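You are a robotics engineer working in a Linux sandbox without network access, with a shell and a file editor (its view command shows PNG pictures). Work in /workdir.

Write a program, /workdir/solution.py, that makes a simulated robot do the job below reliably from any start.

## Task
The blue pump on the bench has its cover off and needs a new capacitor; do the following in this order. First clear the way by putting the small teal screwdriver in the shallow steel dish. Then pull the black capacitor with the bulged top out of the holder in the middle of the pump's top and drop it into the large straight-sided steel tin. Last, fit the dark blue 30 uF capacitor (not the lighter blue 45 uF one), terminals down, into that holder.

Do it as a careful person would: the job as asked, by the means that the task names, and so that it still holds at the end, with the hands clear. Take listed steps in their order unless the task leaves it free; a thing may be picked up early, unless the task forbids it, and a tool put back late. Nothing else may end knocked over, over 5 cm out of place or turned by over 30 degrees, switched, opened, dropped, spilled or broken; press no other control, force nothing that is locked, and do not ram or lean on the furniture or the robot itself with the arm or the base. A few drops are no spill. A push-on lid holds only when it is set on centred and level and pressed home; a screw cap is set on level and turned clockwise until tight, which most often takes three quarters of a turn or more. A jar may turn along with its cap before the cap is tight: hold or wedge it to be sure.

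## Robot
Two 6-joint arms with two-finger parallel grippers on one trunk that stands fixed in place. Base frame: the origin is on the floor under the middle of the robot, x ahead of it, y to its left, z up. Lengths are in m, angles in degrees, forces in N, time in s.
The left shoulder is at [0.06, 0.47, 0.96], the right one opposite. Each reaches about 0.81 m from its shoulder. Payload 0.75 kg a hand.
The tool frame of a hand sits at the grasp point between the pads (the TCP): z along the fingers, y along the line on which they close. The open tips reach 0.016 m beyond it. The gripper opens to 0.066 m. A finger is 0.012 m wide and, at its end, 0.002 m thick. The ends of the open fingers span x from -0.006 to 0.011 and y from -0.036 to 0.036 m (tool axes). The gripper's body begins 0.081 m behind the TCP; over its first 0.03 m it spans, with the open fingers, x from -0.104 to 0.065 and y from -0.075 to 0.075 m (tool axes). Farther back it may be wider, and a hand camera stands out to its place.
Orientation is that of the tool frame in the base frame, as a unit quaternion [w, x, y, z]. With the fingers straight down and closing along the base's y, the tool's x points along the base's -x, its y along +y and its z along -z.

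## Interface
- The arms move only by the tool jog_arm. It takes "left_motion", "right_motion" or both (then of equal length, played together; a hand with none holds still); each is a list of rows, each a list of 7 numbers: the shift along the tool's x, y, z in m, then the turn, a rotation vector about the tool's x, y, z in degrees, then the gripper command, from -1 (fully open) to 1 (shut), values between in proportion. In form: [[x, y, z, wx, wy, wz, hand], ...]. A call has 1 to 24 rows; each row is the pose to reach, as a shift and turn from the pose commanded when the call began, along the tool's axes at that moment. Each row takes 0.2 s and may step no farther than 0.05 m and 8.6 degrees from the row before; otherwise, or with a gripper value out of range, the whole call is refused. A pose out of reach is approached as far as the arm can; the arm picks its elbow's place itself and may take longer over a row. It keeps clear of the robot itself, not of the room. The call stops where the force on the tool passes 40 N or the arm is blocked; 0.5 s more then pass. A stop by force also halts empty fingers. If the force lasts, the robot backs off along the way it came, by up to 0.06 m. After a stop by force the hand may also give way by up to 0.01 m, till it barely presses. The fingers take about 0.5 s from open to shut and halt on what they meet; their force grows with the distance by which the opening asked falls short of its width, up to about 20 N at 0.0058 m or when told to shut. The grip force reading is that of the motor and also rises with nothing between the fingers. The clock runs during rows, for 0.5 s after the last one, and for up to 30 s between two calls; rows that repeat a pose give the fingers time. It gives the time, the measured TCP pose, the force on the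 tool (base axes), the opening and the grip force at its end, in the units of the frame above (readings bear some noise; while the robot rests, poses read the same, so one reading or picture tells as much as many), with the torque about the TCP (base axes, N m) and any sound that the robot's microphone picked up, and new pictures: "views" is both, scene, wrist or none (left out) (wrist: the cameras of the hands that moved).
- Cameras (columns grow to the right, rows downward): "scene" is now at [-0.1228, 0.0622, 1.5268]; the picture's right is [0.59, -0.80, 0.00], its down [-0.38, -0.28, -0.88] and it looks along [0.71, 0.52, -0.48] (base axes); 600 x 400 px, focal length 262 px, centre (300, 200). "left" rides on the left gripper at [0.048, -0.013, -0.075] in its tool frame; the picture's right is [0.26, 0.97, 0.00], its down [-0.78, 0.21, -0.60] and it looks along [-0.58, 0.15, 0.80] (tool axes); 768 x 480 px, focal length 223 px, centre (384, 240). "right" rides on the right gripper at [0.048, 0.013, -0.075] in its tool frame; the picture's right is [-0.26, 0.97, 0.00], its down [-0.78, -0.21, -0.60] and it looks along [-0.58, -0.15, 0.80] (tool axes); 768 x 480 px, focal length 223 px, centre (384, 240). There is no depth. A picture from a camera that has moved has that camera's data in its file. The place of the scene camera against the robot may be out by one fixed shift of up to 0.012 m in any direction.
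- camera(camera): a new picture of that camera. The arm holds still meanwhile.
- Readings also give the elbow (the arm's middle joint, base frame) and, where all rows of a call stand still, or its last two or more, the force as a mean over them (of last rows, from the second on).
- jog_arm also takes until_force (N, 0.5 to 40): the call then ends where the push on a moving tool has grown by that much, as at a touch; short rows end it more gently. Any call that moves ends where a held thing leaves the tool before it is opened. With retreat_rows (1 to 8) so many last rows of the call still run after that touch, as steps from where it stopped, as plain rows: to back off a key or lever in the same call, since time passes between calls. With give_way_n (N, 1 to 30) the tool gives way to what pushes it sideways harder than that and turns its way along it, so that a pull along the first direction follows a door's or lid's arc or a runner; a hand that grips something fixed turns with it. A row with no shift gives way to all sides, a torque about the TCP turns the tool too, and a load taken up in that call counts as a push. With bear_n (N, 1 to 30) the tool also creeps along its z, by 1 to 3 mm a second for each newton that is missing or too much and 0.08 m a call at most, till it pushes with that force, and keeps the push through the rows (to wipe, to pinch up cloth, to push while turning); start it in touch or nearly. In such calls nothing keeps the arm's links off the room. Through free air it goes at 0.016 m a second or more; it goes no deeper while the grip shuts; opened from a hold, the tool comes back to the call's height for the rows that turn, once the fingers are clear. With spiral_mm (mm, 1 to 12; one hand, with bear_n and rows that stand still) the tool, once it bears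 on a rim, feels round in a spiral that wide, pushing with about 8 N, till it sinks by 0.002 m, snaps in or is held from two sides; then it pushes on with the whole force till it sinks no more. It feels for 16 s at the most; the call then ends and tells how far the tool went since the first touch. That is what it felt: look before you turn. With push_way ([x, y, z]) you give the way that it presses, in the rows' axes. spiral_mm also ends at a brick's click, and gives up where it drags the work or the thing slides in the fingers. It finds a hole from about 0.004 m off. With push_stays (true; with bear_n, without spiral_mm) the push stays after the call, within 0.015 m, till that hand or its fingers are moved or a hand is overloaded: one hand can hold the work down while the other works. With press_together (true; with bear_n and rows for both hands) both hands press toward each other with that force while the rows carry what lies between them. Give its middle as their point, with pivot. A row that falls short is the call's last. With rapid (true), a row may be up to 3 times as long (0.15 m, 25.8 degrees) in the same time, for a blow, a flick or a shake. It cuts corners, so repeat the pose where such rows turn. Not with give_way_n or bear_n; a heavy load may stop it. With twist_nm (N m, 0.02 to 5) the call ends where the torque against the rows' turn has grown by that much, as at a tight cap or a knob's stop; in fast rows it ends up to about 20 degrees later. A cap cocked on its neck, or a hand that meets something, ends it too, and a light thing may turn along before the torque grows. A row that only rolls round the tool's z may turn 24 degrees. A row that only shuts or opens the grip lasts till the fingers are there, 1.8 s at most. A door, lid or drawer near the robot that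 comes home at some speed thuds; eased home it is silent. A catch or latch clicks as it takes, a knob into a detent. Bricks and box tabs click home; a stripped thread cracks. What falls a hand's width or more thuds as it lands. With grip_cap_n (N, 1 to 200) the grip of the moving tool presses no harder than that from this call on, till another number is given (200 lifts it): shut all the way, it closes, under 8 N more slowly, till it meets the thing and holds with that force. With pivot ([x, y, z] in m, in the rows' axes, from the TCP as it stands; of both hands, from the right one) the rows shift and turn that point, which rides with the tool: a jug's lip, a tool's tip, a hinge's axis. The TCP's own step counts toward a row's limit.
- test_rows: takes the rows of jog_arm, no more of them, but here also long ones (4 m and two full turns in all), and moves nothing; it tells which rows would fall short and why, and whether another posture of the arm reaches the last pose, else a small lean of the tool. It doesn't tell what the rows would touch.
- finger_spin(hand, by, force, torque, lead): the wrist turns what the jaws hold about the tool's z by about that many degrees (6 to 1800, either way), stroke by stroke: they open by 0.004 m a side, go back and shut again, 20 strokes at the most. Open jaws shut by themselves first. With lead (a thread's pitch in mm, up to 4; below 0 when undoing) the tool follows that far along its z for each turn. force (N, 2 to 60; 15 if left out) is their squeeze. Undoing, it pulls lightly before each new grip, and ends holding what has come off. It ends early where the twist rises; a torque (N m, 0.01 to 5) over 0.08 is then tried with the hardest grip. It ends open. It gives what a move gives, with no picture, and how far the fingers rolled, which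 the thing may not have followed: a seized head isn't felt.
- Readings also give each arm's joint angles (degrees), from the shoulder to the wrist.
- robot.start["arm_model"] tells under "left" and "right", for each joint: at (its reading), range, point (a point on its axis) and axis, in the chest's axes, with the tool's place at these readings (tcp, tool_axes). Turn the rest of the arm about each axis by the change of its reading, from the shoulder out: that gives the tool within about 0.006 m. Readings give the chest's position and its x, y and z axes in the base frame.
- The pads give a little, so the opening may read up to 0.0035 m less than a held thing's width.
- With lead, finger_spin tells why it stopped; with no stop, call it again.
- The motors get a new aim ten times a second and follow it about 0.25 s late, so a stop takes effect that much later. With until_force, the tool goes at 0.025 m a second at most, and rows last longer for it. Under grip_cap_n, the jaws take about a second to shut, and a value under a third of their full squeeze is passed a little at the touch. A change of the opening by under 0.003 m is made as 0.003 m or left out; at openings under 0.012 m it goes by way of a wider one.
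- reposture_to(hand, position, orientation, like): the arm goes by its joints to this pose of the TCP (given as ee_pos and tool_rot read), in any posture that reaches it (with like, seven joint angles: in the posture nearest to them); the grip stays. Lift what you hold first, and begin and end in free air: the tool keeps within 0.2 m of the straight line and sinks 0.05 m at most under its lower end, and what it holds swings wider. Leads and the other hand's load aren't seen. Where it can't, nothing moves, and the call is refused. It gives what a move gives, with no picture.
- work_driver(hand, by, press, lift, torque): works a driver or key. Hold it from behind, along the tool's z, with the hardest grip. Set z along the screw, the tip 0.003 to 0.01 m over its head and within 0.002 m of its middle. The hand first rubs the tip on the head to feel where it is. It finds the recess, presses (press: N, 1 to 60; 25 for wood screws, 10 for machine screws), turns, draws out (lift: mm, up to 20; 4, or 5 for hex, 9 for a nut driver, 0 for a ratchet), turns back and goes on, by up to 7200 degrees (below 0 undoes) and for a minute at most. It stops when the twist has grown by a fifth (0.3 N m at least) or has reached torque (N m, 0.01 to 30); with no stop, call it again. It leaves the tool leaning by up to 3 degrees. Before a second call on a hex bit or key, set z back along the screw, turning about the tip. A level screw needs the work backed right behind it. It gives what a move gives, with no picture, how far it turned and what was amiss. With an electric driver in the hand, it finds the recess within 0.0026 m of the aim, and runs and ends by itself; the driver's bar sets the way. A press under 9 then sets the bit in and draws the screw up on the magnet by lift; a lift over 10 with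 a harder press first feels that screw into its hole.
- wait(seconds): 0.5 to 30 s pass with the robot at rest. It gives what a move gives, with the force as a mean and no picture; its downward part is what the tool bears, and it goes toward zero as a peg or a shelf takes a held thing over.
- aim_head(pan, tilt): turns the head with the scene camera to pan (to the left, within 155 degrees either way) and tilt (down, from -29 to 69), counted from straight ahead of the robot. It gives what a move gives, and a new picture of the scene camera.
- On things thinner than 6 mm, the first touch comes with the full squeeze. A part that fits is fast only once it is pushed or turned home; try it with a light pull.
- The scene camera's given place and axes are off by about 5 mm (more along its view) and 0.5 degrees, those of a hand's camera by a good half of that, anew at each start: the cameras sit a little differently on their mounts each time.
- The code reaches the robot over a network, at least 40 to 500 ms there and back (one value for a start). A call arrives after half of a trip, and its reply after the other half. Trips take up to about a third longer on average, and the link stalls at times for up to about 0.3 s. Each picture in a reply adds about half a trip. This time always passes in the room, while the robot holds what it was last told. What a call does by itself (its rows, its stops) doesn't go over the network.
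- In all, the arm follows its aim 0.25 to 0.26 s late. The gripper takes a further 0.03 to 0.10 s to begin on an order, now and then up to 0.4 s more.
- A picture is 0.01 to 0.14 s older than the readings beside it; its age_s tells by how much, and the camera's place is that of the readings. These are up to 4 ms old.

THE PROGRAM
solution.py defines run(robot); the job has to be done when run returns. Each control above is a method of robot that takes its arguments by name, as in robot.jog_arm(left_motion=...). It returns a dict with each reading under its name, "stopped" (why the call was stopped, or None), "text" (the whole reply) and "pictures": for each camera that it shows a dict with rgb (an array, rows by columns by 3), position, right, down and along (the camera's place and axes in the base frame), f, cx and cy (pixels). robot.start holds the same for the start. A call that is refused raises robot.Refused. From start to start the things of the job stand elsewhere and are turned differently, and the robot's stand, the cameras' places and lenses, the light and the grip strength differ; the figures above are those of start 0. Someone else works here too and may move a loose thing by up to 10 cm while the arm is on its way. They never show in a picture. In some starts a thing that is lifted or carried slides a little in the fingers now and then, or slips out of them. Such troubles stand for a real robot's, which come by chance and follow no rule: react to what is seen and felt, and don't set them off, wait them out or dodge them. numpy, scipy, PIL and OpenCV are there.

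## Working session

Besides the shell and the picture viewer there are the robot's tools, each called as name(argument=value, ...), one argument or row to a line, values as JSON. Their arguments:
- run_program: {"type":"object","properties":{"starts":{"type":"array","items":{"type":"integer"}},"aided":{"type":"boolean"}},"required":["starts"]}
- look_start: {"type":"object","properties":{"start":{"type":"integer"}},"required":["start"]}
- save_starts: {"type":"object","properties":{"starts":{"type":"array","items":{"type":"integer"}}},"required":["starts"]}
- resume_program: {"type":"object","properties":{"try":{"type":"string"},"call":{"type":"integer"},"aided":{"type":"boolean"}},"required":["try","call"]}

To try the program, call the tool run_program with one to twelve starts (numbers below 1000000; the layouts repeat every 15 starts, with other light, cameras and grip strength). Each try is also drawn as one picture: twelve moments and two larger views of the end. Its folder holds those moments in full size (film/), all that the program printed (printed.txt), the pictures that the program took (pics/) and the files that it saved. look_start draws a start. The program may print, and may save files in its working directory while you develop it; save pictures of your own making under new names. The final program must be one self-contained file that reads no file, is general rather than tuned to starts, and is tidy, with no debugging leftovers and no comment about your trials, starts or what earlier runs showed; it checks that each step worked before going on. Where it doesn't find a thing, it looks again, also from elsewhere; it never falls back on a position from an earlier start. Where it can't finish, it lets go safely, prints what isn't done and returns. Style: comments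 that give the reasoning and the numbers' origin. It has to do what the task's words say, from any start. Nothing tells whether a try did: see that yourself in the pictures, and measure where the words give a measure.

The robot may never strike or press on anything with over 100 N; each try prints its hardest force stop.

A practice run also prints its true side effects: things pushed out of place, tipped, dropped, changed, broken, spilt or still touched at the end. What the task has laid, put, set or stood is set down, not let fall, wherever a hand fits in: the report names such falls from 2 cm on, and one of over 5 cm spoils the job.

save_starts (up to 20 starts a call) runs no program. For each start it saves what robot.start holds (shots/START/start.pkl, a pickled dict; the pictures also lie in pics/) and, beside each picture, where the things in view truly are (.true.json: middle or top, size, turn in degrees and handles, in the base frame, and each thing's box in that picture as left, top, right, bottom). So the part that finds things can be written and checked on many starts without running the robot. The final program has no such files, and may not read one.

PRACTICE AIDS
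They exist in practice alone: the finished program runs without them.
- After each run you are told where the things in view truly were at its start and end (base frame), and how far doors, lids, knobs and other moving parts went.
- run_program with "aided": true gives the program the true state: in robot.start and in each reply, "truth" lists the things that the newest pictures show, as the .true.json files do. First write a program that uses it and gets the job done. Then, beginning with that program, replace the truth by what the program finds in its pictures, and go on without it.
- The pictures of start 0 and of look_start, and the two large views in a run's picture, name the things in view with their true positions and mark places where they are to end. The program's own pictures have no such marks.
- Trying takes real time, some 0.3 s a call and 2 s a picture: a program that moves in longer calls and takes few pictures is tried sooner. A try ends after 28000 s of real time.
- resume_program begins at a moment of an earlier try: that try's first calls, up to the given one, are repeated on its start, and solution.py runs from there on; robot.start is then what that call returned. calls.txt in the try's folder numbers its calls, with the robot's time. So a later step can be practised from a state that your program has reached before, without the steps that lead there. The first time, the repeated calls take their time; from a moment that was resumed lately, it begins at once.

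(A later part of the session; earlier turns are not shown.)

```bash
cd /workdir && cat parts/50_find.py
```

```text
# ---------------------------------------------------------------- finding round things

@dataclass(frozen=True)
class Ring:
    """A circle on a thing, `rise` above its top face, and what marks it in a picture."""
    radius: float
    rise: float
    image: str
    contrast: float
    line: bool = False


# Contrasts are about half of what these edges show in a dim, hazy picture.
DECK_RINGS = (Ring(DECK_R, 0.0, "red", 0.04), Ring(FLANGE_R, 0.0, "blue", 0.04),
              Ring(RING_R, 0.001, "light", 0.2, line=True))
DISH_RINGS = (Ring(DISH_R - 0.002, 0.0, "light", 0.06, line=True), Ring(DISH_R - 0.0015, 0.0, "blue", 0.015),
              Ring(DISH_FLOOR_R, -0.036, "light", 0.1))
TIN_RINGS = (Ring(TIN_R - 0.001, 0.0, "light", 0.1, line=True),)
# From afar the tin's thin rim is faint, and the dark wall inside it has to help.
FAR_TIN_RINGS = (Ring(TIN_R - 0.001, 0.0, "light", 0.05, line=True), Ring(TIN_R - 0.005, 0.0, "dark", 0.2))


def level_grid(around, half, cell):
    t = np.arange(-half, half + cell / 2, cell)
    return around + np.stack([*np.meshgrid(t, t, indexing="ij"), np.zeros((len(t), len(t)))], -1)


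def ring_votes(view, ring, grid, cell, margin):
    """For each inner cell of a level grid: the share of the ring round it that is marked in
    the picture, and the share that is in sight."""
    flat = view.sample(getattr(view, ring.image), grid + ring.rise * UP) / ring.contrast
    seen = view.shows(grid + ring.rise * UP)
    count = len(grid) - 2 * margin
    votes, sight = np.zeros((2, count, count))

    def shifted(image, way, extra):
        i, j = np.rint(way[:2] * (ring.radius / cell + extra)).astype(int) + margin
        return image[i:i + count, j:j + count]

    ways = level(np.arange(48) * 2 * np.pi / 48)
    for way in ways:
        inner, on, outer = (shifted(flat, way, extra) for extra in (-2, 0, 2))
        signal = on - np.maximum(inner, outer) if ring.line else inner - outer
        votes += np.clip(signal, -0.5, 1) * shifted(seen, way, 0)
        sight += shifted(seen, way, 0)
    return votes / len(ways), sight / len(ways)


def find_rings(view, rings, around, half, lifts=(0.0,), allowed=None):
    """The best place for an upright round thing within `half` of `around`, at any of the given
    changes of height. Its fit is the vote, less for a thing that is partly hidden."""
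    cell = max(np.linalg.norm(around - view.eye) / view.f, 0.0015)
    margin = int(max(ring.radius for ring in rings) / cell) + 4
    grid = level_grid(around, half + margin * cell, cell)
    inner = grid[margin:-margin, margin:-margin]
    free = True if allowed is None else allowed(inner)
    best = Pose(around, UP, 0.0)
    for lift in lifts:
        votes, sight = np.mean([ring_votes(view, ring, grid + lift * UP, cell, margin) for ring in rings], 0)
        score = votes / np.sqrt(np.maximum(sight, 0.3)) * free
        peak = np.unravel_index(score.argmax(), score.shape)
        if score[peak] > best.fit:
            best = Pose(inner[peak] + lift * UP, UP, score[peak])
    return best


def snap_rings(view, rings, guesses, sway):
    """The best fit of a round thing from any of the guesses."""
    def edges(at, axis):
        return [Edge(*circle(at + ring.rise * axis, axis, ring.radius), at + ring.rise * axis,
                     getattr(view, ring.image), ring.contrast, ring.line) for ring in rings]
    return max((snap(view, pose, edges, (8, 6, 4, 3, 2), sway) for pose in guesses), key=lambda pose: pose.fit)


def find_pump(view, allowed):
    """The pump from afar: where a column of its size is steel blue, and the air round it is not."""
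    r, g, b = view.rgb.transpose(2, 0, 1)
    steel = (view.blue > np.median(view.blue) + 0.08) & (b - g < 0.62 * (b - r)) & (b - r < 0.55 * b)
    steel = cv2.blur(steel.astype(np.float32), (3, 3))
    grid = level_grid(np.zeros(3), 1.3, 0.01)
    side = unit(np.cross(grid - view.eye, UP))

    def share(offsets, heights):
        return np.mean([view.sample(steel, grid + x * side + z * UP) for x in offsets for z in heights], 0)

    body = np.linspace(BENCH, DECK - 0.05, 10)
    score = (share(np.linspace(-0.06, 0.06, 5), body) - 0.6 * share((-0.11, 0.11), body)
             - 0.4 * share((-0.04, 0, 0.04), (BENCH - 0.13, BENCH - 0.1, DECK, DECK + 0.03)))
    peak = np.unravel_index((score * allowed(grid)).argmax(), score.shape)
    return Pose(at_height(grid[peak], DECK), UP, score[peak])


def pump_yaw(view, deck):
    """The way that the pump is turned, by the red lead on its deck; None if that is hidden."""
    r, g, b = view.rgb.transpose(2, 0, 1)
    points = deck + 0.004 * UP + level(np.arange(360) * DEG) * np.linspace(0.031, 0.043, 5)[:, None, None]
    redness, seen = view.sample((r - g) / (r + g + b + 30), points), view.shows(points)
    if seen.mean() < 0.5:
        return None
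    lead = uniform_filter1d(((redness - np.median(redness[seen])) * seen).mean(0), 5, mode="wrap")
    return lead.argmax() * DEG - LEAD_AT if lead.max() > 0.035 else None


def bare(view, spot):
    """Whether the bench round a spot has the warm tone of the wood near by, as far as it shows."""
    points = level_grid(spot, 0.15, 0.005).reshape(-1, 3)
    points = points[view.shows(points)]
    tone = view.sample(view.red, points)
    odd = np.abs(tone - np.percentile(tone, 65))[apart(points, spot) < 0.045] > 0.06
    return odd.sum() <= 0.2 * len(odd)


# ---------------------------------------------------------------- finding the loose things

def navy(view):
    """(blue - green) / (blue - red) is 0.70 to 0.85 on the 30 uF sleeve and 0.5 to 0.65 on the 45 uF one."""
    r, g, b = view.rgb.transpose(2, 0, 1)
    return (b - g > 0.66 * (b - r)) & (b - g > 0.22 * b + 6)


def teal(view):
    """The same ratio is 0.2 to 0.35 on the screwdriver's handle, and 0.5 on the pump's paint."""
    r, g, b = view.rgb.transpose(2, 0, 1)
    return (b - g < 0.42 * (b - r)) & (view.teal > 0.055) & (b > 0.9 * g)


def black(view):
    return view.slate > 0.6


@dataclass(eq=False)
class Vessel:
    """`at` is the middle of its rim; `doubts` are places where a close look did not find it."""
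    name: str
    rings: tuple
    far_rings: tuple
    radius: float
    top: float
    floor: float
    at: np.ndarray = None
    doubts: list = field(default_factory=list)


@dataclass(eq=False)
class Thing:
    """A loose thing. Its body is a cylinder; its pose is that cylinder's middle, with the axis toward
    a capacitor's top or the screwdriver's blade. `profile` lists radii and heights of its coloured
    part. It is best gripped with the fingers dipping by `pitch`; `last` is where it left them."""
    name: str
    radius: float
    half: float
    profile: tuple
    colour: callable
    image: str
    contrast: float
    pitch: float
    vessel: Vessel = None
    blade: float = 0.0
    pose: Pose = None
    last: np.ndarray = None
    doubts: list = field(default_factory=list)

    def opening(self, tight=False):
        """Some 10 mm to spare on each side, or 4 mm where it is tight."""
        return 2 * self.radius + (0.008 if tight else 0.018 if self.blade else 0.021)

    def spheres(self, at, axis):
        end = (self.half - self.radius) * axis
        body = beads(at - end, at + end, self.radius, 5)
        if not self.blade:
            return body
        return np.vstack([body, beads(at + end, at + (self.half + self.blade) * axis, 0.0025, 8)[2:]])

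    def height(self, axis):
        """How far its middle is above its lowest point."""
        rise = axis[..., 2]
        return np.maximum(self.half * np.abs(rise) + self.radius * np.sqrt(np.maximum(1 - rise ** 2, 0)),
                          -(self.half + self.blade) * rise)

    def resting(self, spot, axis):
        """Its pose when it rests on the level of `spot`, with its middle right above that."""
        return Pose(spot + self.height(axis) * UP, axis)


def outline(view, thing, at, axis):
    """Points and tangents, evenly spread on the silhouette of a thing's coloured part."""
    points = np.vstack([circle(at + height * axis, axis, radius, 60)[0] for radius, height in thing.profile])
    pixels = np.clip(view.project(points), -2000, 2000).astype(np.float32)
    corners = cv2.convexHull(pixels, returnPoints=False).ravel()
    after = np.roll(corners, -1)
    lengths = np.linalg.norm(pixels[after] - pixels[corners], axis=1) + 1e-3
    index, share = np.divmod(np.interp(np.arange(0.5, 90) / 90 * lengths.sum(), np.r_[0, lengths.cumsum()],
                                       np.arange(len(corners) + 1)), 1)
    start, end = points[corners[index.astype(int)]], points[after[index.astype(int)]]
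    return start + share[:, None] * (end - start), end - start


def hide_thing(view, thing, pose, floor=0.0):
    """Leave out what a thing covers, with 1 mm to spare, down to `floor`."""
    profile = [*thing.profile, (0.002, thing.half + thing.blade)]
    points = np.vstack([circle(pose.at + height * pose.axis, pose.axis, radius + 0.001)[0] for radius, height in profile])
    view.cover(np.maximum(points, [-np.inf, -np.inf, floor]))


def overlap(view, thing, pose, mask):
    """Intersection over union of a mask and a thing's silhouette, where they are in sight."""
    shape = view.mask(view.project(outline(view, thing, pose.at, pose.axis)[0]))
    return (shape & mask & view.clear).sum() / max(((shape | mask) & view.clear).sum(), 0.6 * shape.sum(), 1)


def patches(view, thing, around):
    """Masks of the patches of a thing's colour that are large enough to be it, with print and
    glare filled in. As a patch may run into a fainter neighbour, its stronger part is offered too."""
    scale = view.f / np.linalg.norm(around - view.eye)
    gap, least = int(0.12 * thing.radius * scale) * 2 + 1, max(0.2 * (thing.radius * scale) ** 2 * np.pi, 5)

    def parts(mask):
        mask = cv2.morphologyEx(mask & view.clear, cv2.MORPH_CLOSE, np.ones((gap, gap), np.uint8))
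        count, labels, stats, _ = cv2.connectedComponentsWithStats(mask)
        return [labels == k for k in range(1, count) if stats[k, 4] >= least]

    strength, whole = getattr(view, thing.image), parts(thing.colour(view))
    cores = [core for part in whole for core in parts(part & (strength > np.percentile(strength[part], (10, 90)).mean()))]
    return [view.mask(view.pixels[part]) for part in whole + cores]


def find_thing(view, thing, around, half):
    """Poses, best first, in which the thing would look like a patch within `half` of `around`
    if it stood or lay on that level. Which end of a lying thing is which is left open."""
    def match(mask, middle, axis):
        height = around[2] + thing.height(axis)
        # The near end looms larger, so the silhouette's middle is not the thing's.
        shape = cv2.moments(view.project(outline(view, thing, view.on_level(middle, height), axis)[0]).astype(np.float32))
        at = view.on_level(2 * middle - np.array([shape["m10"], shape["m01"]]) / (shape["m00"] + 1e-9), height)
        return Pose(at, axis, overlap(view, thing, Pose(at, axis), mask))

    found = []
    for mask in patches(view, thing, around):
        middle = view.pixels[mask > 0].mean(0)
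        if apart(view.on_level(middle, around[2] + thing.radius), around) < half:
            heading = max(np.arange(6) * 30 * DEG, key=lambda heading: match(mask, middle, level(heading)).fit)
            found.append(max((match(mask, middle, axis) for axis in level(heading + np.arange(-16, 17, 4) * DEG)),
                             key=lambda pose: pose.fit))
            found += [] if thing.blade else [match(mask, middle, UP)]
    return sorted(found, key=lambda pose: -pose.fit)


def stands_out(view, thing, at, axis):
    """How much more of the black capacitor's tone there is just inside its outline than just outside."""
    def mean(offsets, least):
        points = at + np.array(offsets)
        seen = view.shows(points)
        return (view.sample(view.slate, points) * seen).sum(0) / np.maximum(seen.sum(0), least * len(offsets))

    sight = unit(at - view.eye)
    side = unit(np.cross(axis, sight))
    fore, side = np.cross(sight, side), thing.radius * side
    end = thing.half * axis + thing.radius * np.abs(sight @ axis)[..., None] * fore
    along = np.linspace(-0.85, 0.85, 5) * thing.half
    inside = [t * axis + s * side for t in along for s in (-0.8, 0, 0.8)] + [way * (end - 0.006 * fore) for way in (1, -1)]
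    outside = [t * axis + s * side for t in along for s in (-1.25, 1.25)]
    outside += [way * (end + 0.007 * fore) + s * side for way in (1, -1) for s in (-0.5, 0.5)]
    return mean(inside, 0.75) - mean(outside, 0.1)


def find_black(view, thing, around, half):
    """As find_thing, for the black capacitor. Print and gloss break its patch up, and steel runs
    into it, so every place and heading is tried."""
    grid = level_grid(around, half, 0.004).reshape(-1, 3)
    grid = grid[(view.sample(view.slate * view.clear, grid + 0.03 * UP) > 0.5) & (apart(grid, view.eye) < 0.35)]
    found = []
    for axes in (UP[None], level(np.arange(18) * 10 * DEG)):
        scores = np.array([stands_out(view, thing, grid + thing.height(axis) * UP, axis) for axis in axes])
        while scores.max(initial=0) > 0.3:
            k, cell = np.unravel_index(scores.argmax(), scores.shape)
            found.append(Pose(grid[cell] + thing.height(axes[k]) * UP, axes[k], scores[k, cell]))
            scores[:, apart(grid, grid[cell]) < 0.04] = 0
    return found


def snap_thing(view, thing, guesses, sway, floor=0.0):
    """The best fit of a capacitor's outline from any of the guesses. Below `floor` it is hidden."""
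    def edges(at, axis):
        points, tangents = outline(view, thing, at, axis)
        shown = points[:, 2] > floor
        return [Edge(points[shown], tangents[shown], at, getattr(view, thing.image), thing.contrast)]
    return max((snap(view, pose, edges, (10, 6, 3, 2), sway) for pose in guesses), key=lambda pose: pose.fit)


def fit_capacitor(view, thing, guesses):
    """Good fits near the guesses; as a neighbour may have spoilt those, each is also tried 1 cm
    to all sides. The 45 uF one has much the same outline and is navy in its shade, but a quarter
    or more of it is a greener blue that the 30 uF one never shows."""
    poses = [snap_thing(view, thing, [Pose(guess.at + shift, guess.axis)], 2 * DEG)
             for guess in guesses for shift in level_grid(np.zeros(3), 0.01, 0.01).reshape(-1, 3)]
    r, g, b = view.rgb.transpose(2, 0, 1)
    colour, azure = thing.colour(view), g - r > 0.29 * b

    def sound(pose):
        points = outline(view, thing, pose.at, pose.axis)[0]
        shape = view.mask(view.project(points)) & view.clear > 0
        return view.shows(points).mean() > 0.6 and azure[shape].mean() < 0.12 < colour[shape].mean()
    return [pose for pose in poses if pose.fit > 0.6 and sound(pose)]


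def fit_black(view, thing, guesses):
    """Fits near the guesses, with either end as the top; edges and tone count alike. Where it
    rests, its shadow is as dark as itself, so the edges are taken from both as well."""
    sooty = replace(thing, image="soot", contrast=0.3)
    poses = [snap_thing(view, sooty, [Pose(guess.at, way * guess.axis)], 2 * DEG)
             for guess in guesses for way in (1, -1)[:1 + guess.lies]]
    return [Pose(pose.at, pose.axis, (pose.fit + stands_out(view, thing, pose.at, pose.axis)) / 2) for pose in poses]


def top_way(view, pose):
    """The 30 uF capacitor's pose with the axis turned to its top. That face is blue, the one with
    the terminals is black and brass. Seen from the side, the terminals' end has a silver band
    where the other shows the warm wood."""
    (radius, low), _, (_, high) = SLEEVE
    middle, half = pose.at + (low + high) / 2 * pose.axis, (high - low) / 2
    near = pose.axis * np.sign((view.eye - middle) @ pose.axis)
    sight = unit(view.eye - middle - half * near)
    if sight @ near > 0.2:
        top_near = np.median(view.sample(view.blue, circle(middle + half * near, near, 0.007)[0])) > 0.05
    else:
        beyond = (half + np.linspace(0.002, 0.006, 5))[:, None] * near
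        side = middle + radius * across(near, sight)[0]
        top_near = view.sample(view.red, side + beyond).mean() > view.sample(view.red, side - beyond).mean()
    axis = near if top_near else -near
    return Pose(middle - (low + high) / 2 * axis, axis, pose.fit)


def blade_way(view, pose):
    """The axis of a lying screwdriver, turned to the blade: on that side the handle has its waist,
    and so about 40 % less of its colour."""
    along, beside = np.linspace(0.008, 0.02, 9)[:, None, None], np.linspace(-0.008, 0.008, 17)[:, None]

    def colour(way):
        return np.maximum(view.sample(view.teal, pose.at + along * way + beside * np.cross(UP, way)), 0).sum()
    return min(pose.axis, -pose.axis, key=colour)
```

```bash
cd /workdir && sed -n 1,330p parts/70_job.py
```

```text
# ---------------------------------------------------------------- knowing what is where

# To a hand that is 6 degrees off, things may seem this much too high or too low.
LIFTS = np.arange(-0.03, 0.031, 0.0075).reshape(3, 3)


class Scene:
    """All that is known of the bench, and how pictures keep it up to date. What has no known
    place, or has lost it, is None."""

    def __init__(self, robot):
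        self.robot = robot
        self.arms = [Arm(robot, "left"), Arm(robot, "right")]
        self.dish = Vessel("dish", DISH_RINGS, DISH_RINGS, DISH_R, DISH_TOP, DISH_FLOOR)
        self.tin = Vessel("tin", TIN_RINGS, FAR_TIN_RINGS, TIN_R, TIN_TOP, TIN_FLOOR)
        self.driver = Thing("screwdriver", 0.0068, 0.0245, HANDLE, teal, "teal", 0.06, 55 * DEG, self.dish, blade=0.040)
        self.old = Thing("bulged capacitor", 0.020, 0.0405, BULGED, black, "dark", 0.2, 35 * DEG, self.tin)
        self.new = Thing("30 uF capacitor", 0.020, 0.0412, SLEEVE, navy, "navy", 0.08, 26 * DEG)
        self.vessels, self.things = (self.dish, self.tin), (self.driver, self.old, self.new)
        self.deck = self.yaw = None
        self.held = self.grip = None

    def note(self, *a):
        pass

    def room(self, without=None):
        """The bench is taken to be free for 0.27 m beside the pump and the vessels, and for
        0.07 m behind the job's things."""
        posts = pump_posts(self.deck, self.yaw or 0.0) + [post(arm.shoulder, 0.08, 1.0) for arm in self.arms]
        back, side = level(self.yaw or 0.0), level((self.yaw or 0.0) + np.pi / 2)
        large, front = [self.deck], self.deck @ back - 0.17
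        for vessel in self.vessels:
            if vessel.at is not None:
                posts += [post(vessel.at, vessel.radius, vessel.top, hollow=True),
                          post(vessel.at, vessel.radius, vessel.floor - 0.004)]
                large.append(vessel.at)
                front = min(front, vessel.at @ back - vessel.radius)
        for thing in self.things:
            if thing.pose and thing not in (self.held, without):
                posts += [post(s, s[3], s[2] + s[3] + 0.009 * (thing is self.old) * thing.pose.axis[2])
                          for s in thing.spheres(thing.pose.at, thing.pose.axis)]
        small = [thing.pose.at for thing in self.things if thing.pose]
        return Room(np.array(posts), back, side, min(large @ side) - 0.27, max(large @ side) + 0.27,
                    front, max((large + small + [self.deck + 0.05 * back]) @ back) + 0.07)

    def shape(self, arm):
        if self.held and self.grip.arm is arm:
            return np.vstack([arm.hand(arm.width), self.held.spheres(self.grip.at, self.grip.axis)])
        return arm.hand(max(arm.width, arm.opening))

    def vessel_under(self, at):
        return next((v for v in self.vessels if v.at is not None and apart(at, v.at) < v.radius - 0.01), None)

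    def level_under(self, at):
        vessel = self.vessel_under(at)
        return vessel.floor if vessel else DECK if apart(at, self.deck) < FLANGE_R + 0.015 else BENCH

    def on_pump(self, thing):
        return thing is not self.held and thing.pose is not None and thing.pose.at[2] > PIPE_TOP

    def in_holder(self, thing):
        return self.on_pump(thing) and thing.pose.axis[2] > 0.9 and apart(thing.pose.at, self.deck) < 0.008

    def is_home(self, thing):
        if thing.vessel:
            return self.vessel_under(thing.pose.at) is thing.vessel
        return self.in_holder(thing) and thing.pose.at[2] - thing.half < DECK - HOLDER_DEPTH + 0.005

    def reachable(self, at):
        return (np.minimum(*(apart(at, arm.shoulder) for arm in self.arms)) < 0.82) & (at[..., 0] > 0) & ~over_table(at)

    def plausible(self, item, at):
        """A place is ruled out once two close looks have found nothing there."""
        return self.reachable(at) & (sum(apart(at, doubt) < 0.05 for doubt in item.doubts) < 2)

    # -- pictures

    def head_view(self, pan, tilt):
        reply = self.robot.aim_head(pan=float(np.clip(pan / DEG, -150, 150)), tilt=float(min(tilt / DEG, 68)))
        blockers = []
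        for arm in self.arms:
            elbow = arm.frames(arm.q)[0]
            blockers += [arm.body(arm.q, self.shape(arm)) + [0, 0, 0, 0.014], beads(arm.shoulder, elbow, 0.045, 8),
                         beads(elbow, elbow, 0.08, 1),
                         beads(arm.shoulder, arm.shoulder - 0.1 * UP, 0.1, 2)]
        return View(reply["pictures"]["scene"], np.vstack(blockers))

    def hand_view(self, arm):
        """A picture of a hand's camera. A load is measured in it, and then left out of it."""
        view = View(self.robot.camera(camera=arm.side)["pictures"][arm.side], arm.blockers(), arm)
        if self.held and self.grip.arm is arm:
            self.see_load(view)
        return view

    def learn(self, view, pose, height, noise):
        """A thing at a known height tells how the hand is off. Returns its place as seen with
        that correction."""
        arm, pixel = view.arm, view.project(pose.at)
        arm.calibrate((pose.at - arm.p) @ arm.R, pose.axis @ arm.R, height, noise)
        view.ride(arm.p, arm.R)
        return view.on_level(pixel, height)

    def load(self):
        arm = self.grip.arm
        return Pose(arm.p + arm.R @ self.grip.at, arm.R @ self.grip.axis)

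    def see_load(self, view):
        """A capacitor may have slid down or swung in the fingers; it stays square to them."""
        thing, arm, pose = self.held, view.arm, self.load()
        if arm.shut:
            raise Trouble(f"the {thing.name} has slipped out")
        floor = DECK if apart(pose.at, self.deck) < 0.01 else 0
        if not thing.blade:
            square = arm.R @ unit(self.grip.axis * [1, 0, 1])
            guesses = [Pose(pose.at - slide * UP, square) for slide in (0, 0.012, 0.025)]
            seen = snap_thing(view, thing, guesses, 2 * DEG, floor)
            self.note("load", seen.fit, (seen.at - arm.p) @ arm.R, seen.axis @ arm.R)
            if seen.fit > 0.45:
                seen = top_way(view, seen) if thing is self.new and thing.pose.lies else seen
                pose, self.grip = seen, Grip(arm, (seen.at - arm.p) @ arm.R, seen.axis @ arm.R)
        hide_thing(view, thing, pose, floor)

    def see_deck(self, view):
        """Where a load hides the far half of the rings, their tilt is better known than seen."""
        sway, tilt_noise = (0.5 * DEG, 3 * DEG) if self.held and self.held.radius > 0.01 else (2 * DEG, 0.5 * DEG)
        for half in (0.03, 0.13):
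            guesses = [find_rings(view, DECK_RINGS, self.deck, half, lifts) for lifts in LIFTS]
            deck, clear = snap_rings(view, DECK_RINGS, [Pose(self.deck, UP), *guesses], sway), view.clear
            for thing in filter(self.in_holder, self.things):
                hide_thing(view, thing, Pose(deck.at + thing.pose.at - self.deck, UP), deck.at[2])
            deck, view.clear = snap_rings(view, DECK_RINGS, [deck], sway), clear
            self.note("deck", deck.fit, deck.at, deck.axis, view.arm.offsets / DEG)
            if deck.fit > 0.55:
                break
        else:
            raise Trouble("the pump's top is not seen")
        shift = self.learn(view, deck, DECK, (0.002, 0.0002, tilt_noise)) - self.deck
        for thing in filter(self.on_pump, self.things):
            thing.pose = Pose(thing.pose.at + shift, thing.pose.axis)
        self.deck = self.deck + shift

    def vote_vessel(self, view, vessel, rings, around, half, lifts):
        others = [v.at for v in self.vessels if v is not vessel and v.at is not None] + [self.deck]
        return find_rings(view, rings, at_height(around, vessel.top), half, lifts,
                          lambda at: self.plausible(vessel, at) & np.all([apart(at, o) > 0.11 for o in others], 0))

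    def spot_vessel(self, view, vessel):
        """It is first sought where it was, as the fingers may half hide it. It may have been
        moved by 0.1 m. True fits meet 0.6 or more of the rings, false ones under 0.3."""
        for half in (0.04, 0.13):
            rough = self.vote_vessel(view, vessel, vessel.rings, vessel.at, half, LIFTS.ravel()[1:-1])
            fine = snap_rings(view, vessel.rings, [Pose(vessel.at, UP), rough], 1 * DEG)
            self.note(vessel.name, rough.fit, fine.fit, fine.at)
            if fine.fit > 0.5:
                vessel.at = self.learn(view, fine, vessel.top, (9, 0.004, 4 * DEG))
                return True
        return False

    def see_vessel(self, view, vessel):
        if not self.spot_vessel(view, vessel):
            vessel.doubts.append(vessel.at)
            vessel.at = None
            raise Trouble(f"the {vessel.name} is not where it was")

    def spot_in_holder(self, view, thing):
        guesses = [thing.resting(self.deck - depth * UP, UP) for depth in (HOLDER_DEPTH, 0.025, 0.005)]
        pose = snap_thing(view, thing, guesses, 2 * DEG, DECK + 0.003)
        self.note("holder", thing.name, pose.fit, pose.at - self.deck, pose.axis)
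        depth = DECK + thing.half - pose.at[2]
        if pose.fit > 0.45 and apart(pose.at, self.deck) < 0.012 and 0 < depth < HOLDER_DEPTH + 0.008:
            return Pose(self.deck + (thing.half - min(depth, HOLDER_DEPTH)) * UP, UP)
        return None

    def spot_in_vessel(self, view, thing):
        """There it may lean any way and be half hidden, so it is only asked that a seventh of its
        side's worth of its colour shows in the vessel's mouth, seen from 35 degrees above or more."""
        vessel = thing.vessel
        if (vessel.at is None or not 0.7 * apart(view.eye, vessel.at) < view.eye[2] - vessel.top < 0.25
                or view.shows(circle(vessel.at, UP, vessel.radius)[0]).mean() < 0.4 or not self.spot_vessel(view, vessel)):
            return None
        floor = at_height(vessel.at, vessel.floor)
        mouth = view.mask(view.project(circle(vessel.at, UP, vessel.radius - 0.008)[0]))
        side = 4 * thing.radius * thing.half * (view.f / np.linalg.norm(floor + thing.radius * UP - view.eye)) ** 2
        share = (thing.colour(view) & mouth & view.clear).sum() / side
        self.note("in vessel", thing.name, share)
        return thing.resting(floor, level(self.yaw) if thing.blade else UP) if share > 1 / 7 else None

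    def spot_resting(self, view, thing, around, half, levels):
        """The best pose of a thing that stands or lies near `around` on one of the levels."""
        def likely(pose):
            # The grey one among the spares, which stand 0.18 m farther back than the pump, passes for black.
            spare = thing is self.old and (pose.at - self.deck) @ room.back > 0.14
            resting = abs(pose.at[2] - thing.height(pose.axis) - self.level_under(pose.at)) < 0.03
            return resting and not spare and self.plausible(thing, pose.at) and (not view.arm or room.on_bench(pose.at))

        room = self.room()
        find, fit = (find_black, fit_black) if thing is self.old else (find_thing, fit_capacitor)
        poses = [pose for z in levels for pose in find(view, thing, at_height(around, z), half)
                 if self.level_under(pose.at) == z and likely(pose)]
        poses = sorted(poses, key=lambda pose: 0.4 * apart(pose.at, around) - pose.fit)[:4]
        self.note(thing.name, poses)
        if not view.arm:
            # From as far as the head, standing and lying look alike.
            return next((pose for pose in poses if not pose.lies and pose.fit > 0.4), None)
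        if not thing.blade:
            poses = list(filter(likely, fit(view, thing, poses + [thing.pose] * bool(thing.pose))))
        pose = max(poses, key=lambda pose: pose.fit, default=None)
        self.note(thing.name, len(poses), pose)
        if pose is None:
            return None
        # The black one stands out less from steel, and from very near, where it mirrors the wood.
        faint = thing is self.old and (self.vessel_under(pose.at) or np.linalg.norm(pose.at - view.eye) < 0.2)
        if pose.fit < (0.42 if faint else 0.6):
            return None
        if thing.blade:
            return Pose(pose.at, blade_way(view, pose))
        if thing is self.new and pose.lies:
            pose = top_way(view, pose)
        axis = unit(pose.axis * [1, 1, 0]) if pose.lies else UP
        # A first sighting is not sure enough to correct the hand by.
        noise = (9, 0.002, 9 if pose.lies else 1.5 * DEG) if thing.pose and pose.fit > 0.7 else (9, 9, 9)
        return Pose(self.learn(view, pose, self.level_under(pose.at) + thing.height(axis), noise), axis)

    def spot(self, view, thing, around, half, with_pump):
        """Where a hand's picture shows a thing; None if it does not."""
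        if with_pump:
            pose = (not thing.blade and self.spot_in_holder(view, thing)) or self.spot_resting(view, thing, around, half, [DECK])
            if pose:
                return pose
        view = copy(view)
        for *at, radius, top, foot, _ in pump_posts(self.deck, self.yaw or 0.0):
            view.cover(np.vstack([circle(at_height(at, z), UP, radius + 0.003)[0] for z in (max(foot, BENCH + 0.08), top)]))
        return (thing.vessel and self.spot_in_vessel(view, thing)
                or self.spot_resting(view, thing, around, half, [DISH_FLOOR, TIN_FLOOR, BENCH]))

    def see_thing(self, arm, thing, half):
        """A close look at a thing, and at what it is on or in."""
        view, with_pump, vessel = self.hand_view(arm), self.on_pump(thing), self.vessel_under(thing.pose.at)
        if with_pump:
            self.see_deck(view)
        elif vessel:
            self.see_vessel(view, vessel)
        pose = self.spot(view, thing, thing.pose.at, half, with_pump)
        if pose is None:
            self.doubt(thing)
            raise Trouble(f"the {thing.name} is not where it was")
        thing.pose = pose

    def doubt(self, thing):
        thing.doubts.append(thing.pose.at)
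        thing.pose = None


# ---------------------------------------------------------------- the job

# Putting a thing down to take it anew costs as much as two joints at their limits.
RELAY = 2.5


class Job(Scene):
    def __init__(self, robot):
        super().__init__(robot)
        self.taken = []
        # After each trouble the choice among good ways gets more varied, so as not to repeat it.
        self.variety, self.random = 0.0, np.random.default_rng(0)

    # -- getting about

    def travel(self, arm, p, R):
        q = arm.solve(p, R)
        if q is None:
            raise Trouble("a pose is out of reach")
        for other in self.arms:
            if other is not arm:
                self.park(other)
        self.go(arm, q)

    def go(self, arm, goal):
        """The arm halts at each corner of its way, or it would cut them."""
        self.arm = arm
        for q in route(arm, goal, self.room(), self.shape(arm), self.held and self.grip.arm is arm):
            arm.follow([q])

    def park(self, arm):
        if not arm.at_rest():
            self.go(arm, arm.rest())

    # -- searching

    def look_at(self, target, distance, turn_by):
        """The picture of the nearer hand, or of the one with a load, as it points at a place from
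        at least that far. The place then shows above the fingers. The hand is turned aside, as
        straight ahead its roll would be at its stop. Nothing if no posture is free."""
        arm = self.grip.arm if self.held else min(self.arms, key=lambda arm: apart(arm.shoulder, target))
        arm.opening, room = 0.0 if self.held else FULL_OPENING, self.room()
        for far, pitch, way in product(distance + np.arange(0, 0.25, 0.06), np.r_[46:15:-4, 50:91:5] * DEG, (1, -1)):
            R = aim(bearing(target - arm.shoulder) + way * turn_by, pitch)
            p = target - far * R[:, 2] + 0.08 * UP
            q = arm.solve(p, R)
            if (q is not None and arm.strain(q) < 0.6 and (not self.held or p @ room.back > room.front + 0.03)
                    and room.clearances(arm.body(q, self.shape(arm))).min() > 0.04):
                self.travel(arm, p, R)
                yield self.hand_view(arm)
                return

    def lookouts(self):
        """Pictures of the bench. What has slipped is first sought where that happened. Then come
        the head's picture, those from over the pump, and those of each stretch of the bench,
        from high up and from close by."""
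        lost = [thing.last for thing in self.things if thing.pose is None and thing.last is not None]
        for at in lost:
            yield from self.look_at(at_height(at, self.level_under(at)), 0.15, 0.4)
        for arm in self.arms * (not self.held):
            self.park(arm)
        way = self.deck - 0.25 * UP - self.robot.start["pictures"]["scene"]["position"]
        yield self.head_view(bearing(way), np.arctan2(-way[2], np.hypot(*way[:2])))
        for turn_by in (0.25, -0.25, 0.6):
            yield from self.look_at(self.deck, 0.1, turn_by)
        if self.yaw is None:
            return
        room = self.room()
        stretches = [at_height(along * room.side + (self.deck @ room.back - 0.05) * room.back, BENCH)
                     for along in np.linspace(room.right + 0.12, room.left - 0.12, 5)]
        stretches.sort(key=lambda at: apart(at, [*lost, self.deck][0]))
        for (distance, turn_by), target in product(((0.15, 0.4), (0.3, -0.4)), stretches):
            yield from self.look_at(target, distance, turn_by)
```

```bash
cd /workdir && sed -n 330,680p parts/70_job.py
```

```text
    def seek_pump(self):
        """From afar, with the head turned this way and that until it shows well. An arm may hide
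        it; they start above all things, and the way to their rest only leads higher."""
        for arm in self.arms:
            if not arm.at_rest():
                arm.follow([arm.rest()])
        found = []
        for pan in (self.robot.start["head pan, tilt"][0], 0, 50, -50, 100, -100):
            found.append(find_pump(self.head_view(pan * DEG, 35 * DEG), self.reachable))
            self.note("pump", found[-1])
            if found[-1].fit > 0.55:
                break
        self.deck = max(found, key=lambda pose: pose.fit).at
        self.old.pose, self.old.last = self.old.resting(self.deck - HOLDER_DEPTH * UP, UP), self.deck

    def missing(self):
        return (["pump"] * (self.yaw is None) + [v.name for v in self.vessels if v.at is None]
                + [thing.name for thing in self.things if thing.pose is None])

    def survey(self):
        """Find all that has no known place. Small and black things are left to the hands' cameras."""
        if self.deck is None:
            self.seek_pump()
        for view in self.lookouts():
            with_pump = False
            if view.arm and view.eye[2] > DECK + 0.05:
                with suppress(Trouble):
                    self.see_deck(view)
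                    with_pump = True
            if with_pump and self.yaw is None:
                self.yaw = pump_yaw(view, self.deck)
            for vessel in self.vessels:
                if vessel.at is None:
                    pose = self.vote_vessel(view, vessel, vessel.far_rings, self.deck, 0.6, (-0.01, 0, 0.01))
                    self.note("survey", vessel.name, pose)
                    vessel.at = at_height(pose.at, vessel.top) if pose.fit > 0.38 else None
            for thing in self.things:
                if thing.pose is None and view.arm:
                    thing.pose = self.spot(view, thing, self.deck if thing.last is None else thing.last, 0.7, with_pump)
                elif thing.pose is None and thing is self.new:
                    thing.pose = self.spot_resting(view, thing, self.deck, 0.55, [BENCH])
            if not self.missing():
                return
        for item in (*self.vessels, *self.things):
            item.doubts.clear()
        raise Trouble("the search did not find the " + " and the ".join(self.missing()), grave=True)

    # -- planning

    def varied(self, site):
        site.ways[:, -1] += self.variety * self.random.random(len(site.ways))
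        return site

    def site_of(self, thing, pose):
        """Where a thing is taken from. Closing fingers turn a lying thing square."""
        spot, vessel = pose.at - thing.height(pose.axis) * UP, self.vessel_under(pose.at)
        if not pose.lies:
            ways = upright()
        elif thing.blade:
            ways = lying([bearing(pose.axis)], np.arange(-40, 41, 5), banks=(0, -15, 15))
        else:
            ways = lying([bearing(pose.axis)], np.arange(-32, 33, 8), banks=np.arange(-36, 37, 12))
        rim = vessel.top + 0.025 if vessel else DECK + 0.012 if spot[2] > 1.0 else 0
        return self.varied(Site(spot, ways, max(rim - spot[2], 0.03), found=pose, give=0.006 * (pose.lies and not thing.blade)))

    def goal_of(self, thing):
        if thing is self.new:
            site = Site(self.deck - HOLDER_DEPTH * UP, upright(), HOLDER_DEPTH + 0.015, 50 * DEG, True)
        else:
            leans = (0, -15, 15, -45, 45, -90, 90, -135, 135, 180)
            ways = lying(YAWS, tilts=TILTS) if thing.blade else upright(leans, (0.015, 0.03, 0.05, 0.10))
            vessel = thing.vessel
            site = Site(at_height(vessel.at, vessel.floor), ways, vessel.top + 0.025 - vessel.floor, 110 * DEG, True)
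        return self.varied(site)

    def rests(self, thing):
        """Free places on the bench, each as a site to put a thing and one to take it again. They
        lie among the job's things, where there is sure to be bench."""
        room = self.room(without=thing)
        axes = list(level(np.arange(8) * 45 * DEG)) * thing.pose.lies + [UP] * (not thing.blade)
        for at in level_grid(at_height(self.deck - 0.15 * room.side, BENCH), 0.36, 0.03).reshape(-1, 3):
            if (room.on_bench(at, 0.085) and at @ room.back < self.deck @ room.back + 0.04
                    and room.from_posts(at + 0.02 * UP) > 0.06 and all(apart(at, other) > 0.05 for other in self.taken)):
                for axis in axes:
                    ways = upright() if axis is UP else lying([bearing(axis)], tilts=TILTS if thing.blade else (0,))
                    yield Site(at, ways), self.site_of(thing, thing.resting(at, axis))

    def plan(self, thing, aside=False):
        """The next grasp and where it is to lead: the goal if one grip serves both places, else a
        free spot on the bench from which one does, else one that at least suits the goal's hand or
        its hold. With `aside`, any free spot will do."""
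        free, full = self.room(without=thing), self.room()
        source = None if self.held else self.site_of(thing, thing.pose)

        @cache
        def move(grip, site):
            return Move(thing, grip, site, grip.arm.q if self.held or site is source else None)

        @cache
        def hand(arm, tight):
            return arm.hand(thing.opening(tight))

        def leg(grips, start, end, bound):
            """The cheapest pair of moves with one of the grips, if it costs less than `bound`."""
            def cost(grip):
                return sum(move(grip, site).cost for site in (start, end) if site)

            best = np.inf, None
            for grip in sorted(grips, key=cost):
                if start and cost(grip) < bound:
                    move(grip, start).fit(full if start is source else free, hand(grip.arm, grip.tight))
                if cost(grip) < bound:
                    blade = thing.spheres(grip.at, grip.axis)[5:] * [1, 1, 1, 0]
                    move(grip, end).fit(free, np.vstack([hand(grip.arm, False), blade]))
                if cost(grip) < bound:
                    bound, best = cost(grip), (cost(grip), (start and move(grip, start), move(grip, end)))
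            return best

        def relay(onward, bound=np.inf, least=0.0):
            """The cheapest leg to a free spot, with the `onward` cost from there; that is `least` or more."""
            best = None
            for rest, again in self.rests(thing):
                cost, pair = leg(first, source, rest, bound - least)
                cost += onward(again, bound - cost) if pair else 0
                if cost < bound:
                    bound, best = cost, pair
            return best

        grips = [grip for arm in self.arms for grip in grips_for(thing, arm)]
        first = [self.grip] if self.held else [grip for grip in grips if np.isfinite(move(grip, source).cost)]
        if aside:
            cost, chosen = 0, relay(lambda again, bound: 0)
        else:
            goal = self.goal_of(thing)
            cost, chosen = leg(first, source, goal, np.inf)
        if cost > RELAY:
            last = [grip for grip in grips if not grip.tight and np.isfinite(move(grip, goal).cost)]
            least = min((move(grip, goal).cost for grip in last), default=np.inf)
            hands, holds = {grip.arm for grip in last}, {tuple(grip.at) for grip in last}
            handy = [grip for grip in grips if not grip.tight and (grip.arm in hands or tuple(grip.at) in holds)]
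            chosen = (relay(lambda again, bound: leg(last, again, goal, bound)[0], cost - RELAY, least) or chosen
                      or relay(lambda again, bound: leg(handy, None, again, bound)[0]))
        if not chosen:
            if not self.held:
                self.doubt(thing)
            raise Trouble(f"no way is found to move the {thing.name}")
        take, put = chosen
        self.note("plan", cost, take and take.cost, put.cost, put.grip.arm.side, put.grip.pitch / DEG, put.grip.cost, "tight" * put.grip.tight, put.site.final, put.site.spot, put.drop, bearing(put.R[:, 2]) / DEG)
        return take, put

    # -- taking

    def fetch(self, thing):
        """Look from afar, plan anew, and look twice more on the way in; then grip and lift."""
        looked = None
        for _ in range(4):
            take = self.plan(thing)[0]
            arm, grip, R = take.grip.arm, take.grip, take.R
            if arm is looked:
                break
            arm.opening = FULL_OPENING
            self.travel(arm, grip.tcp(thing.pose, R) + stand_off(R, FAR), R)
            self.see_thing(arm, thing, 0.14)
            looked = arm
        arm.opening = thing.opening()
        self.travel(arm, grip.tcp(thing.pose, R) + stand_off(R, NEAR), R)
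        # Nearly shut fingers would hide the thing.
        for distance in (NEAR, 0.035 if grip.tight else 0.012):
            before = thing.pose
            arm.settle(grip.tcp(before, R) + stand_off(R, distance), R, 0.003)
            self.see_thing(arm, thing, 0.14)
            if apart(thing.pose.at, before.at) > 0.02 or thing.pose.axis @ before.axis < 0.9:
                raise Trouble(f"the {thing.name} has moved")
        p = grip.tcp(thing.pose, R)
        if grip.tight:
            arm.grip(thing.opening(tight=True))
            arm.settle(p + stand_off(R, 0.022), R)
        if arm.settle(p + 0.004 * UP, R, 0.002):
            arm.slide(p, R)
        arm.grip(0.0)
        if abs(arm.width - grip.width) > 0.002 + 0.05 * grip.width:
            raise Trouble(f"the fingers have missed the {thing.name}")
        self.held, self.grip = thing, Grip(arm, grip.at + (p - arm.p) @ arm.R * [1, 0, 1], grip.axis)
        self.lift(thing, take.site)

    def lift(self, thing, site):
        """A capacitor that has slid down hangs by its very rim; it is set back to be taken anew."""
        arm, planned, start = self.arm, self.grip, self.arm.p
        arm.settle(start + 0.03 * UP, arm.R, 0.005)
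        self.hand_view(arm)
        slid = (arm.R @ (planned.at - self.grip.at))[2]
        self.note("slid", slid * 1000)
        if slid > 0.01:
            arm.press(2, 2)
            self.let_go(thing)
            raise Trouble(f"the {thing.name} has slid in the fingers")
        arm.settle(start + (site.lift + slid) * UP, arm.R, 0.005)

    # -- putting

    def over(self, put, height):
        """The TCP that holds the load so high over its site, by what is known now."""
        site = self.goal_of(self.held) if put.site.final else put.site
        return site.tcp(self.held, self.grip, put.R) + height * UP

    def see_site(self, site):
        view = self.hand_view(self.arm)
        if site.final and self.held.vessel:
            self.see_vessel(view, self.held.vessel)
        elif site.final:
            self.see_deck(view)
        elif not bare(view, site.spot):
            self.taken.append(site.spot)
            raise Trouble("the spot on the bench is not free")

    def carry(self, thing, aside=False):
        """Take the load to where the plan says, looking twice on the way in, and leave it there."""
        arm, put = self.grip.arm, self.plan(thing, aside)[1]
        self.travel(arm, self.over(put, put.site.lift + ABOVE), put.R)
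        self.see_site(put.site)
        if put.site.final:
            put = self.plan(thing)[1]
        before = self.over(put, put.site.lift)
        self.travel(arm, before, put.R)
        self.see_site(put.site)
        if apart(self.over(put, 0), before) > 0.025:
            raise Trouble(f"the place for the {thing.name} has moved")
        if put.site.final and thing is self.new:
            self.insert(thing, bearing(put.R[:, 2]))
        else:
            arm.settle(self.over(put, put.site.lift), put.R, 0.004)
            arm.settle(self.over(put, put.drop or 0.012), put.R, 0.003)
            if not put.drop:
                arm.press(2.4, 2)
        thing.pose = self.load()
        self.let_go(thing)
        arm.opening = FULL_OPENING
        arm.slide(arm.p + stand_off(arm.R, FAR - NEAR))
        self.see_thing(arm, thing, 0.14)

    def let_go(self, thing):
        """The fingers open only a little, as the holder or a vessel's wall may be near."""
        self.arm.grip(thing.opening() - 0.008)
        self.held, self.grip, thing.last = None, None, self.load().at
        self.arm.settle(self.arm.p + stand_off(self.arm.R, NEAR), self.arm.R, 0.008)

    def see_foot(self):
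        """The load's foot against the holder's mouth, both taken from one picture."""
        self.see_deck(self.hand_view(self.arm))
        pose = self.load()
        foot = pose.at - self.held.half * pose.axis - self.deck
        self.note("foot", foot * 1000, pose.axis / DEG)
        return foot

    def thread(self, aim_at):
        """Lower the foot into the holder by sight. That leaves 1.7 mm all round, and the foot
        drifts as it sinks, so it has to start within 0.8 mm. False if the rim stops it."""
        stalls, foot = 0, self.see_foot()
        for _ in range(18):
            if foot[2] < -0.010:
                return True
            # The rim is met 3 mm under the deck.
            entering = foot[2] < -0.005 or apart(foot, aim_at) < (0.0008 if foot[2] > 0.001 else 0.0013)
            height = foot[2] - 0.006 if entering else max(foot[2] - 0.004, 0.003)
            self.arm.nudge(self.grip.at - self.held.half * self.grip.axis, self.grip.axis,
                           self.deck + at_height(aim_at, height))
            before, foot = foot, self.see_foot()
            stalls += entering and before[2] - foot[2] < 0.002
            if stalls == 2:
                break
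        return False

    def insert(self, thing, yaw):
        """Should the rim stop the foot, the pictures are a little off: it is aimed 1.5 mm to each side in turn."""
        arm = self.arm
        for aim_at in [np.zeros(3), *0.0015 * level(yaw + np.array([0, 180, 90, 270]) * DEG)]:
            for height in (0.016, 0.009):
                R = aim(yaw, self.grip.pitch) @ self.grip.roll
                arm.settle(self.deck + (thing.half + height) * UP - R @ self.grip.at, R, 0.002)
                self.see_foot()
            if self.thread(aim_at):
                # The holder is a loose sleeve, so a light push takes it to the bottom.
                for force in (3, 7):
                    arm.press(3.6, force)
                    if self.see_foot()[2] < 0.004 - HOLDER_DEPTH:
                        break
                return
            arm.slide(arm.p + 0.018 * UP)
        raise Trouble("the capacitor does not go into the holder")

    # -- the steps

    def recover(self, thing, trouble):
        """After a trouble: see whether the load is still there, give up one that is stuck where
        it lay, and draw back into free air."""
        arm = self.arm
        if self.held and (self.grip.arm.shut or trouble.grave and np.linalg.norm(self.load().at - thing.pose.at) < 0.015):
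            self.held, self.grip, thing.last = None, None, self.load().at
            if np.linalg.norm(thing.last - thing.pose.at) > 0.09:
                thing.pose = None
        with suppress(Trouble):
            if not self.held and not arm.opening:
                arm.grip(thing.opening())
            if arm.p[2] < DECK + 0.09:
                arm.slide(arm.p + (0.05 * UP if self.held else stand_off(arm.R, NEAR)))

    def deliver(self, thing):
        """One step of the job. It only counts as done once the thing is seen in its place."""
        self.variety, thing.doubts, troubles = 0.0, [], []
        for _ in range(16):
            try:
                if self.missing():
                    self.survey()
                if not self.held and self.is_home(thing):
                    return True
                if not self.held:
                    self.fetch(thing)
                self.carry(thing)
            except Trouble as trouble:
                print(f"Trying again, as {trouble}.")
                self.note("trouble", trouble)
                self.recover(thing, trouble)
                troubles.append(trouble)
                self.variety = min(0.15 * len(troubles), 0.6)
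            if sum(trouble.grave for trouble in troubles) > 2:
                break
        return not self.held and thing.pose is not None and self.is_home(thing)

    def finish(self):
        """Set down what is still held, and take both hands away from the work."""
        if self.held:
            with suppress(Trouble):
                self.carry(self.held, aside=True)
        for arm in self.arms:
            with suppress(Trouble):
                self.park(arm)


def run(robot):
    job = Job(robot)
    steps = [(job.driver, "put the screwdriver in the dish"), (job.old, "drop the bulged capacitor into the tin"),
             (job.new, "fit the 30 uF capacitor")]
    while steps and job.deliver(steps[0][0]):
        steps.pop(0)
    job.finish()
    print("Not done: " + "; ".join(text for _, text in steps) + "." if steps else "All three steps are done.")
```

```bash
cd /workdir && cat dev/tr.sh dev/mkf.sh; cat dev/tail.py; ls runs | tail -12; cat runs/027_start3/printed.txt | head -50; W=170 dev/tr.sh 027_start3 1 60
```

```text
#!/bin/sh
# short trace: tr.sh run [first] [last]
awk -v a=${2:-0} -v b=${3:-9999} '$1+0>=a && $1+0<=b' runs/$1/trace.txt | sed -E 's/([0-9]\.[0-9]{3})[0-9]/\1/g; s/0\.([0-9]{3})/.\1/g; s/30 uF capacitor/new/; s/bulged capacitor/old/; s/screwdriver/drv/' | cut -c1-${W:-150}
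#!/bin/sh
# mkf.sh "[(thing,(lo,hi)),...]" seed
cd /workdir; cat parts/*.py dev/fault_tail.py > solution.py; echo "FAULTS=$1; SEED=${2:-0}" >> solution.py


import sys, time
sys.path.insert(0,'/workdir')
from dev.rec import Rec, fmt
_run=run
def run(robot):
    robot=Rec(robot); f=open('trace.txt','w')
    def note(self,*a): print(len(robot.log)-1,*map(fmt,a),file=f,flush=True)
    Scene.note=note
    try: _run(robot)
    except Exception as e:
        import traceback; traceback.print_exc(file=f); print('CRASH',repr(e),[x.name for x in traceback.extract_tb(e.__traceback__)][2:])
    finally: robot.save(); print('cpu %.0f'%time.process_time(),file=f,flush=True)
025_start7
026_start0
026_start1
026_start10
026_start12
026_start3
026_start6
027_start0
027_start1
027_start12
027_start3
027_start6
FAULTS [(1, 0.389)]
Trying again, as the fingers have missed the screwdriver.
Trying again, as the right arm was stopped: FAULT.
Trying again, as the right arm was stopped in row 3 (right hand): the held thing left the tool; the commanded pose is now the measured one.
Trying again, as no way is found to move the bulged capacitor.
Trying again, as no way is found to move the bulged capacitor.
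Trying again, as the bulged capacitor is not where it was.
Trying again, as the bulged capacitor is not where it was.
Trying again, as the bulged capacitor is not where it was.
Trying again, as the bulged capacitor is not where it was.
Trying again, as the search did not find the bulged capacitor.
All three steps are done.
1 pump (0.79 [.490 .080 1.093] [.000 .000 1.000])
2 survey dish (0.61 [.374 -.119 .812] [.000 .000 1.000])
2 survey tin (0.75 [.404 -.313 .870] [.000 .000 1.000])
2 new ((0.95 [.591 -.156 .800] [.978 -.207 .000]) (0.92 [.566 -.150 .821] [.000 .000 1.000]) (0.44 [.596 -.157 .800] [.961 -.275 .000]) (0.39 [.571 -.151 .821] [.000 .000
5 deck 0.73 [.528 .078 1.092] [-.034 -.058 .997] [.000 .000 .000 .000 .000 .000]
5 drv ((0.86 [.494 .012 1.099] [1.000 .000 .000]) (0.59 [.498 .013 1.099] [.990 -.139 .000]) (0.28 [.556 -.011 1.099] [.990 -.139 .000]) (0.23 [.555 -.010 1.099] [-.951 .
5 drv 4 (0.86 [.494 .012 1.099] [1.000 .000 .000])
5 plan 4.25 3.15 1.10 right 124.00 0.00  True [.374 -.119 .792] 0.00 -36.00
9 deck 0.73 [.516 .069 1.105] [.002 -.058 .998] [.000 .000 .000 .000 .000 .000]
9 drv ((0.84 [.491 .014 1.099] [1.000 .000 .000]) (0.47 [.500 .014 1.099] [.997 .069 .000]) (0.07 [.433 .025 1.099] [.500 .866 .000]) (0.06 [.440 .111 1.099] [.559 .829 .
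9 drv 4 (0.84 [.491 .014 1.099] [1.000 .000 .000])
9 plan 4.03 2.93 1.10 right 124.00 0.00  True [.374 -.119 .792] 0.00 -36.00
15 deck 0.77 [.515 .062 1.093] [.001 -.006 1.000] [0.0 0.2 0.7 -0.4 0.9 -2.2]
15 drv ((0.87 [.490 .013 1.099] [1.000 .000 .000]) (0.50 [.500 .013 1.099] [.997 .069 .000]))
15 drv 2 (0.87 [.490 .013 1.099] [1.000 .000 .000])
18 deck 0.81 [.515 .061 1.093] [.004 .003 1.000] [0.0 0.2 0.7 -0.6 1.0 -2.2]
18 drv ((0.89 [.490 .014 1.099] [1.000 .000 .000]) (0.52 [.499 .014 1.099] [1.000 .000 .000]) (0.26 [.480 .146 1.099] [.275 .961 .000]))
18 drv 3 (0.89 [.490 .014 1.099] [1.000 .000 .000])
21 trouble the fingers have missed the drv
23 plan 4.19 3.03 1.16 right 124.00 0.00  True [.374 -.119 .792] 0.00 -36.00
25 deck 0.71 [.516 .062 1.092] [-.002 .004 1.000] [0.0 0.3 0.7 -0.6 0.8 -2.2]
25 drv ((0.83 [.492 .013 1.099] [.990 .139 .000]) (0.44 [.501 .015 1.099] [.978 .207 .000]))
25 drv 2 (0.83 [.492 .013 1.099] [.990 .139 .000])
25 plan 3.50 2.71 0.78 right 128.00 0.00  True [.374 -.119 .792] 0.00 -36.00
29 deck 0.79 [.517 .062 1.093] [.003 -.001 1.000] [.021 .353 .625 -.717 .811 -1.969]
29 drv ((0.86 [.492 .013 1.099] [.990 .139 .000]) (0.49 [.501 .015 1.099] [.990 .139 .000]))
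29 drv 2 (0.86 [.492 .013 1.099] [.990 .139 .000])
33 deck 0.83 [.517 .062 1.093] [.000 -.002 1.000] [.026 .365 .647 -.813 .852 -1.899]
33 drv ((0.89 [.491 .014 1.099] [.997 .069 .000]) (0.52 [.501 .015 1.099] [.990 .139 .000]))
33 drv 2 (0.89 [.491 .014 1.099] [.997 .069 .000])
40 slid 0.00
40 plan 1.21 None 1.21 right 128.00 0.00  True [.374 -.119 .792] 0.00 -36.00
43 dish 0.32 0.77 [.361 -.126 .828]
43 plan 1.17 None 1.17 right 128.00 0.00  True [.360 -.124 .792] 0.00 -6.00
45 dish 0.37 0.78 [.360 -.125 .827]
51 dish 0.63 0.70 [.359 -.124 .829]
51 dish 0.59 0.71 [.358 -.123 .827]
51 in vessel drv 1.44
51 plan 3.91 2.86 1.05 right 20.00 0.00  True [.404 -.313 .785] 0.03 -60.00
54 deck 0.73 [.514 .065 1.089] [.012 -.001 .999] [0.0 0.4 0.9 0.2 -0.1 -3.0]
54 holder old 0.64 [.002 .002 -.005] [.004 -.007 1.000]
54 plan 3.92 2.87 1.05 right 20.00 0.00  True [.404 -.313 .785] 0.03 -60.00
56 deck 0.83 [.514 .067 1.093] [-.000 -.007 1.000] [0.1 0.5 0.5 0.3 -0.4 -3.5]
56 holder old 0.61 [.001 .001 -.003] [.000 -.004 1.000]
58 deck 0.82 [.515 .066 1.093] [.008 -.005 1.000] [0.1 0.5 0.5 0.2 -0.3 -3.5]
58 holder old 0.54 [.000 .000 -.001] [.002 .001 1.000]
```

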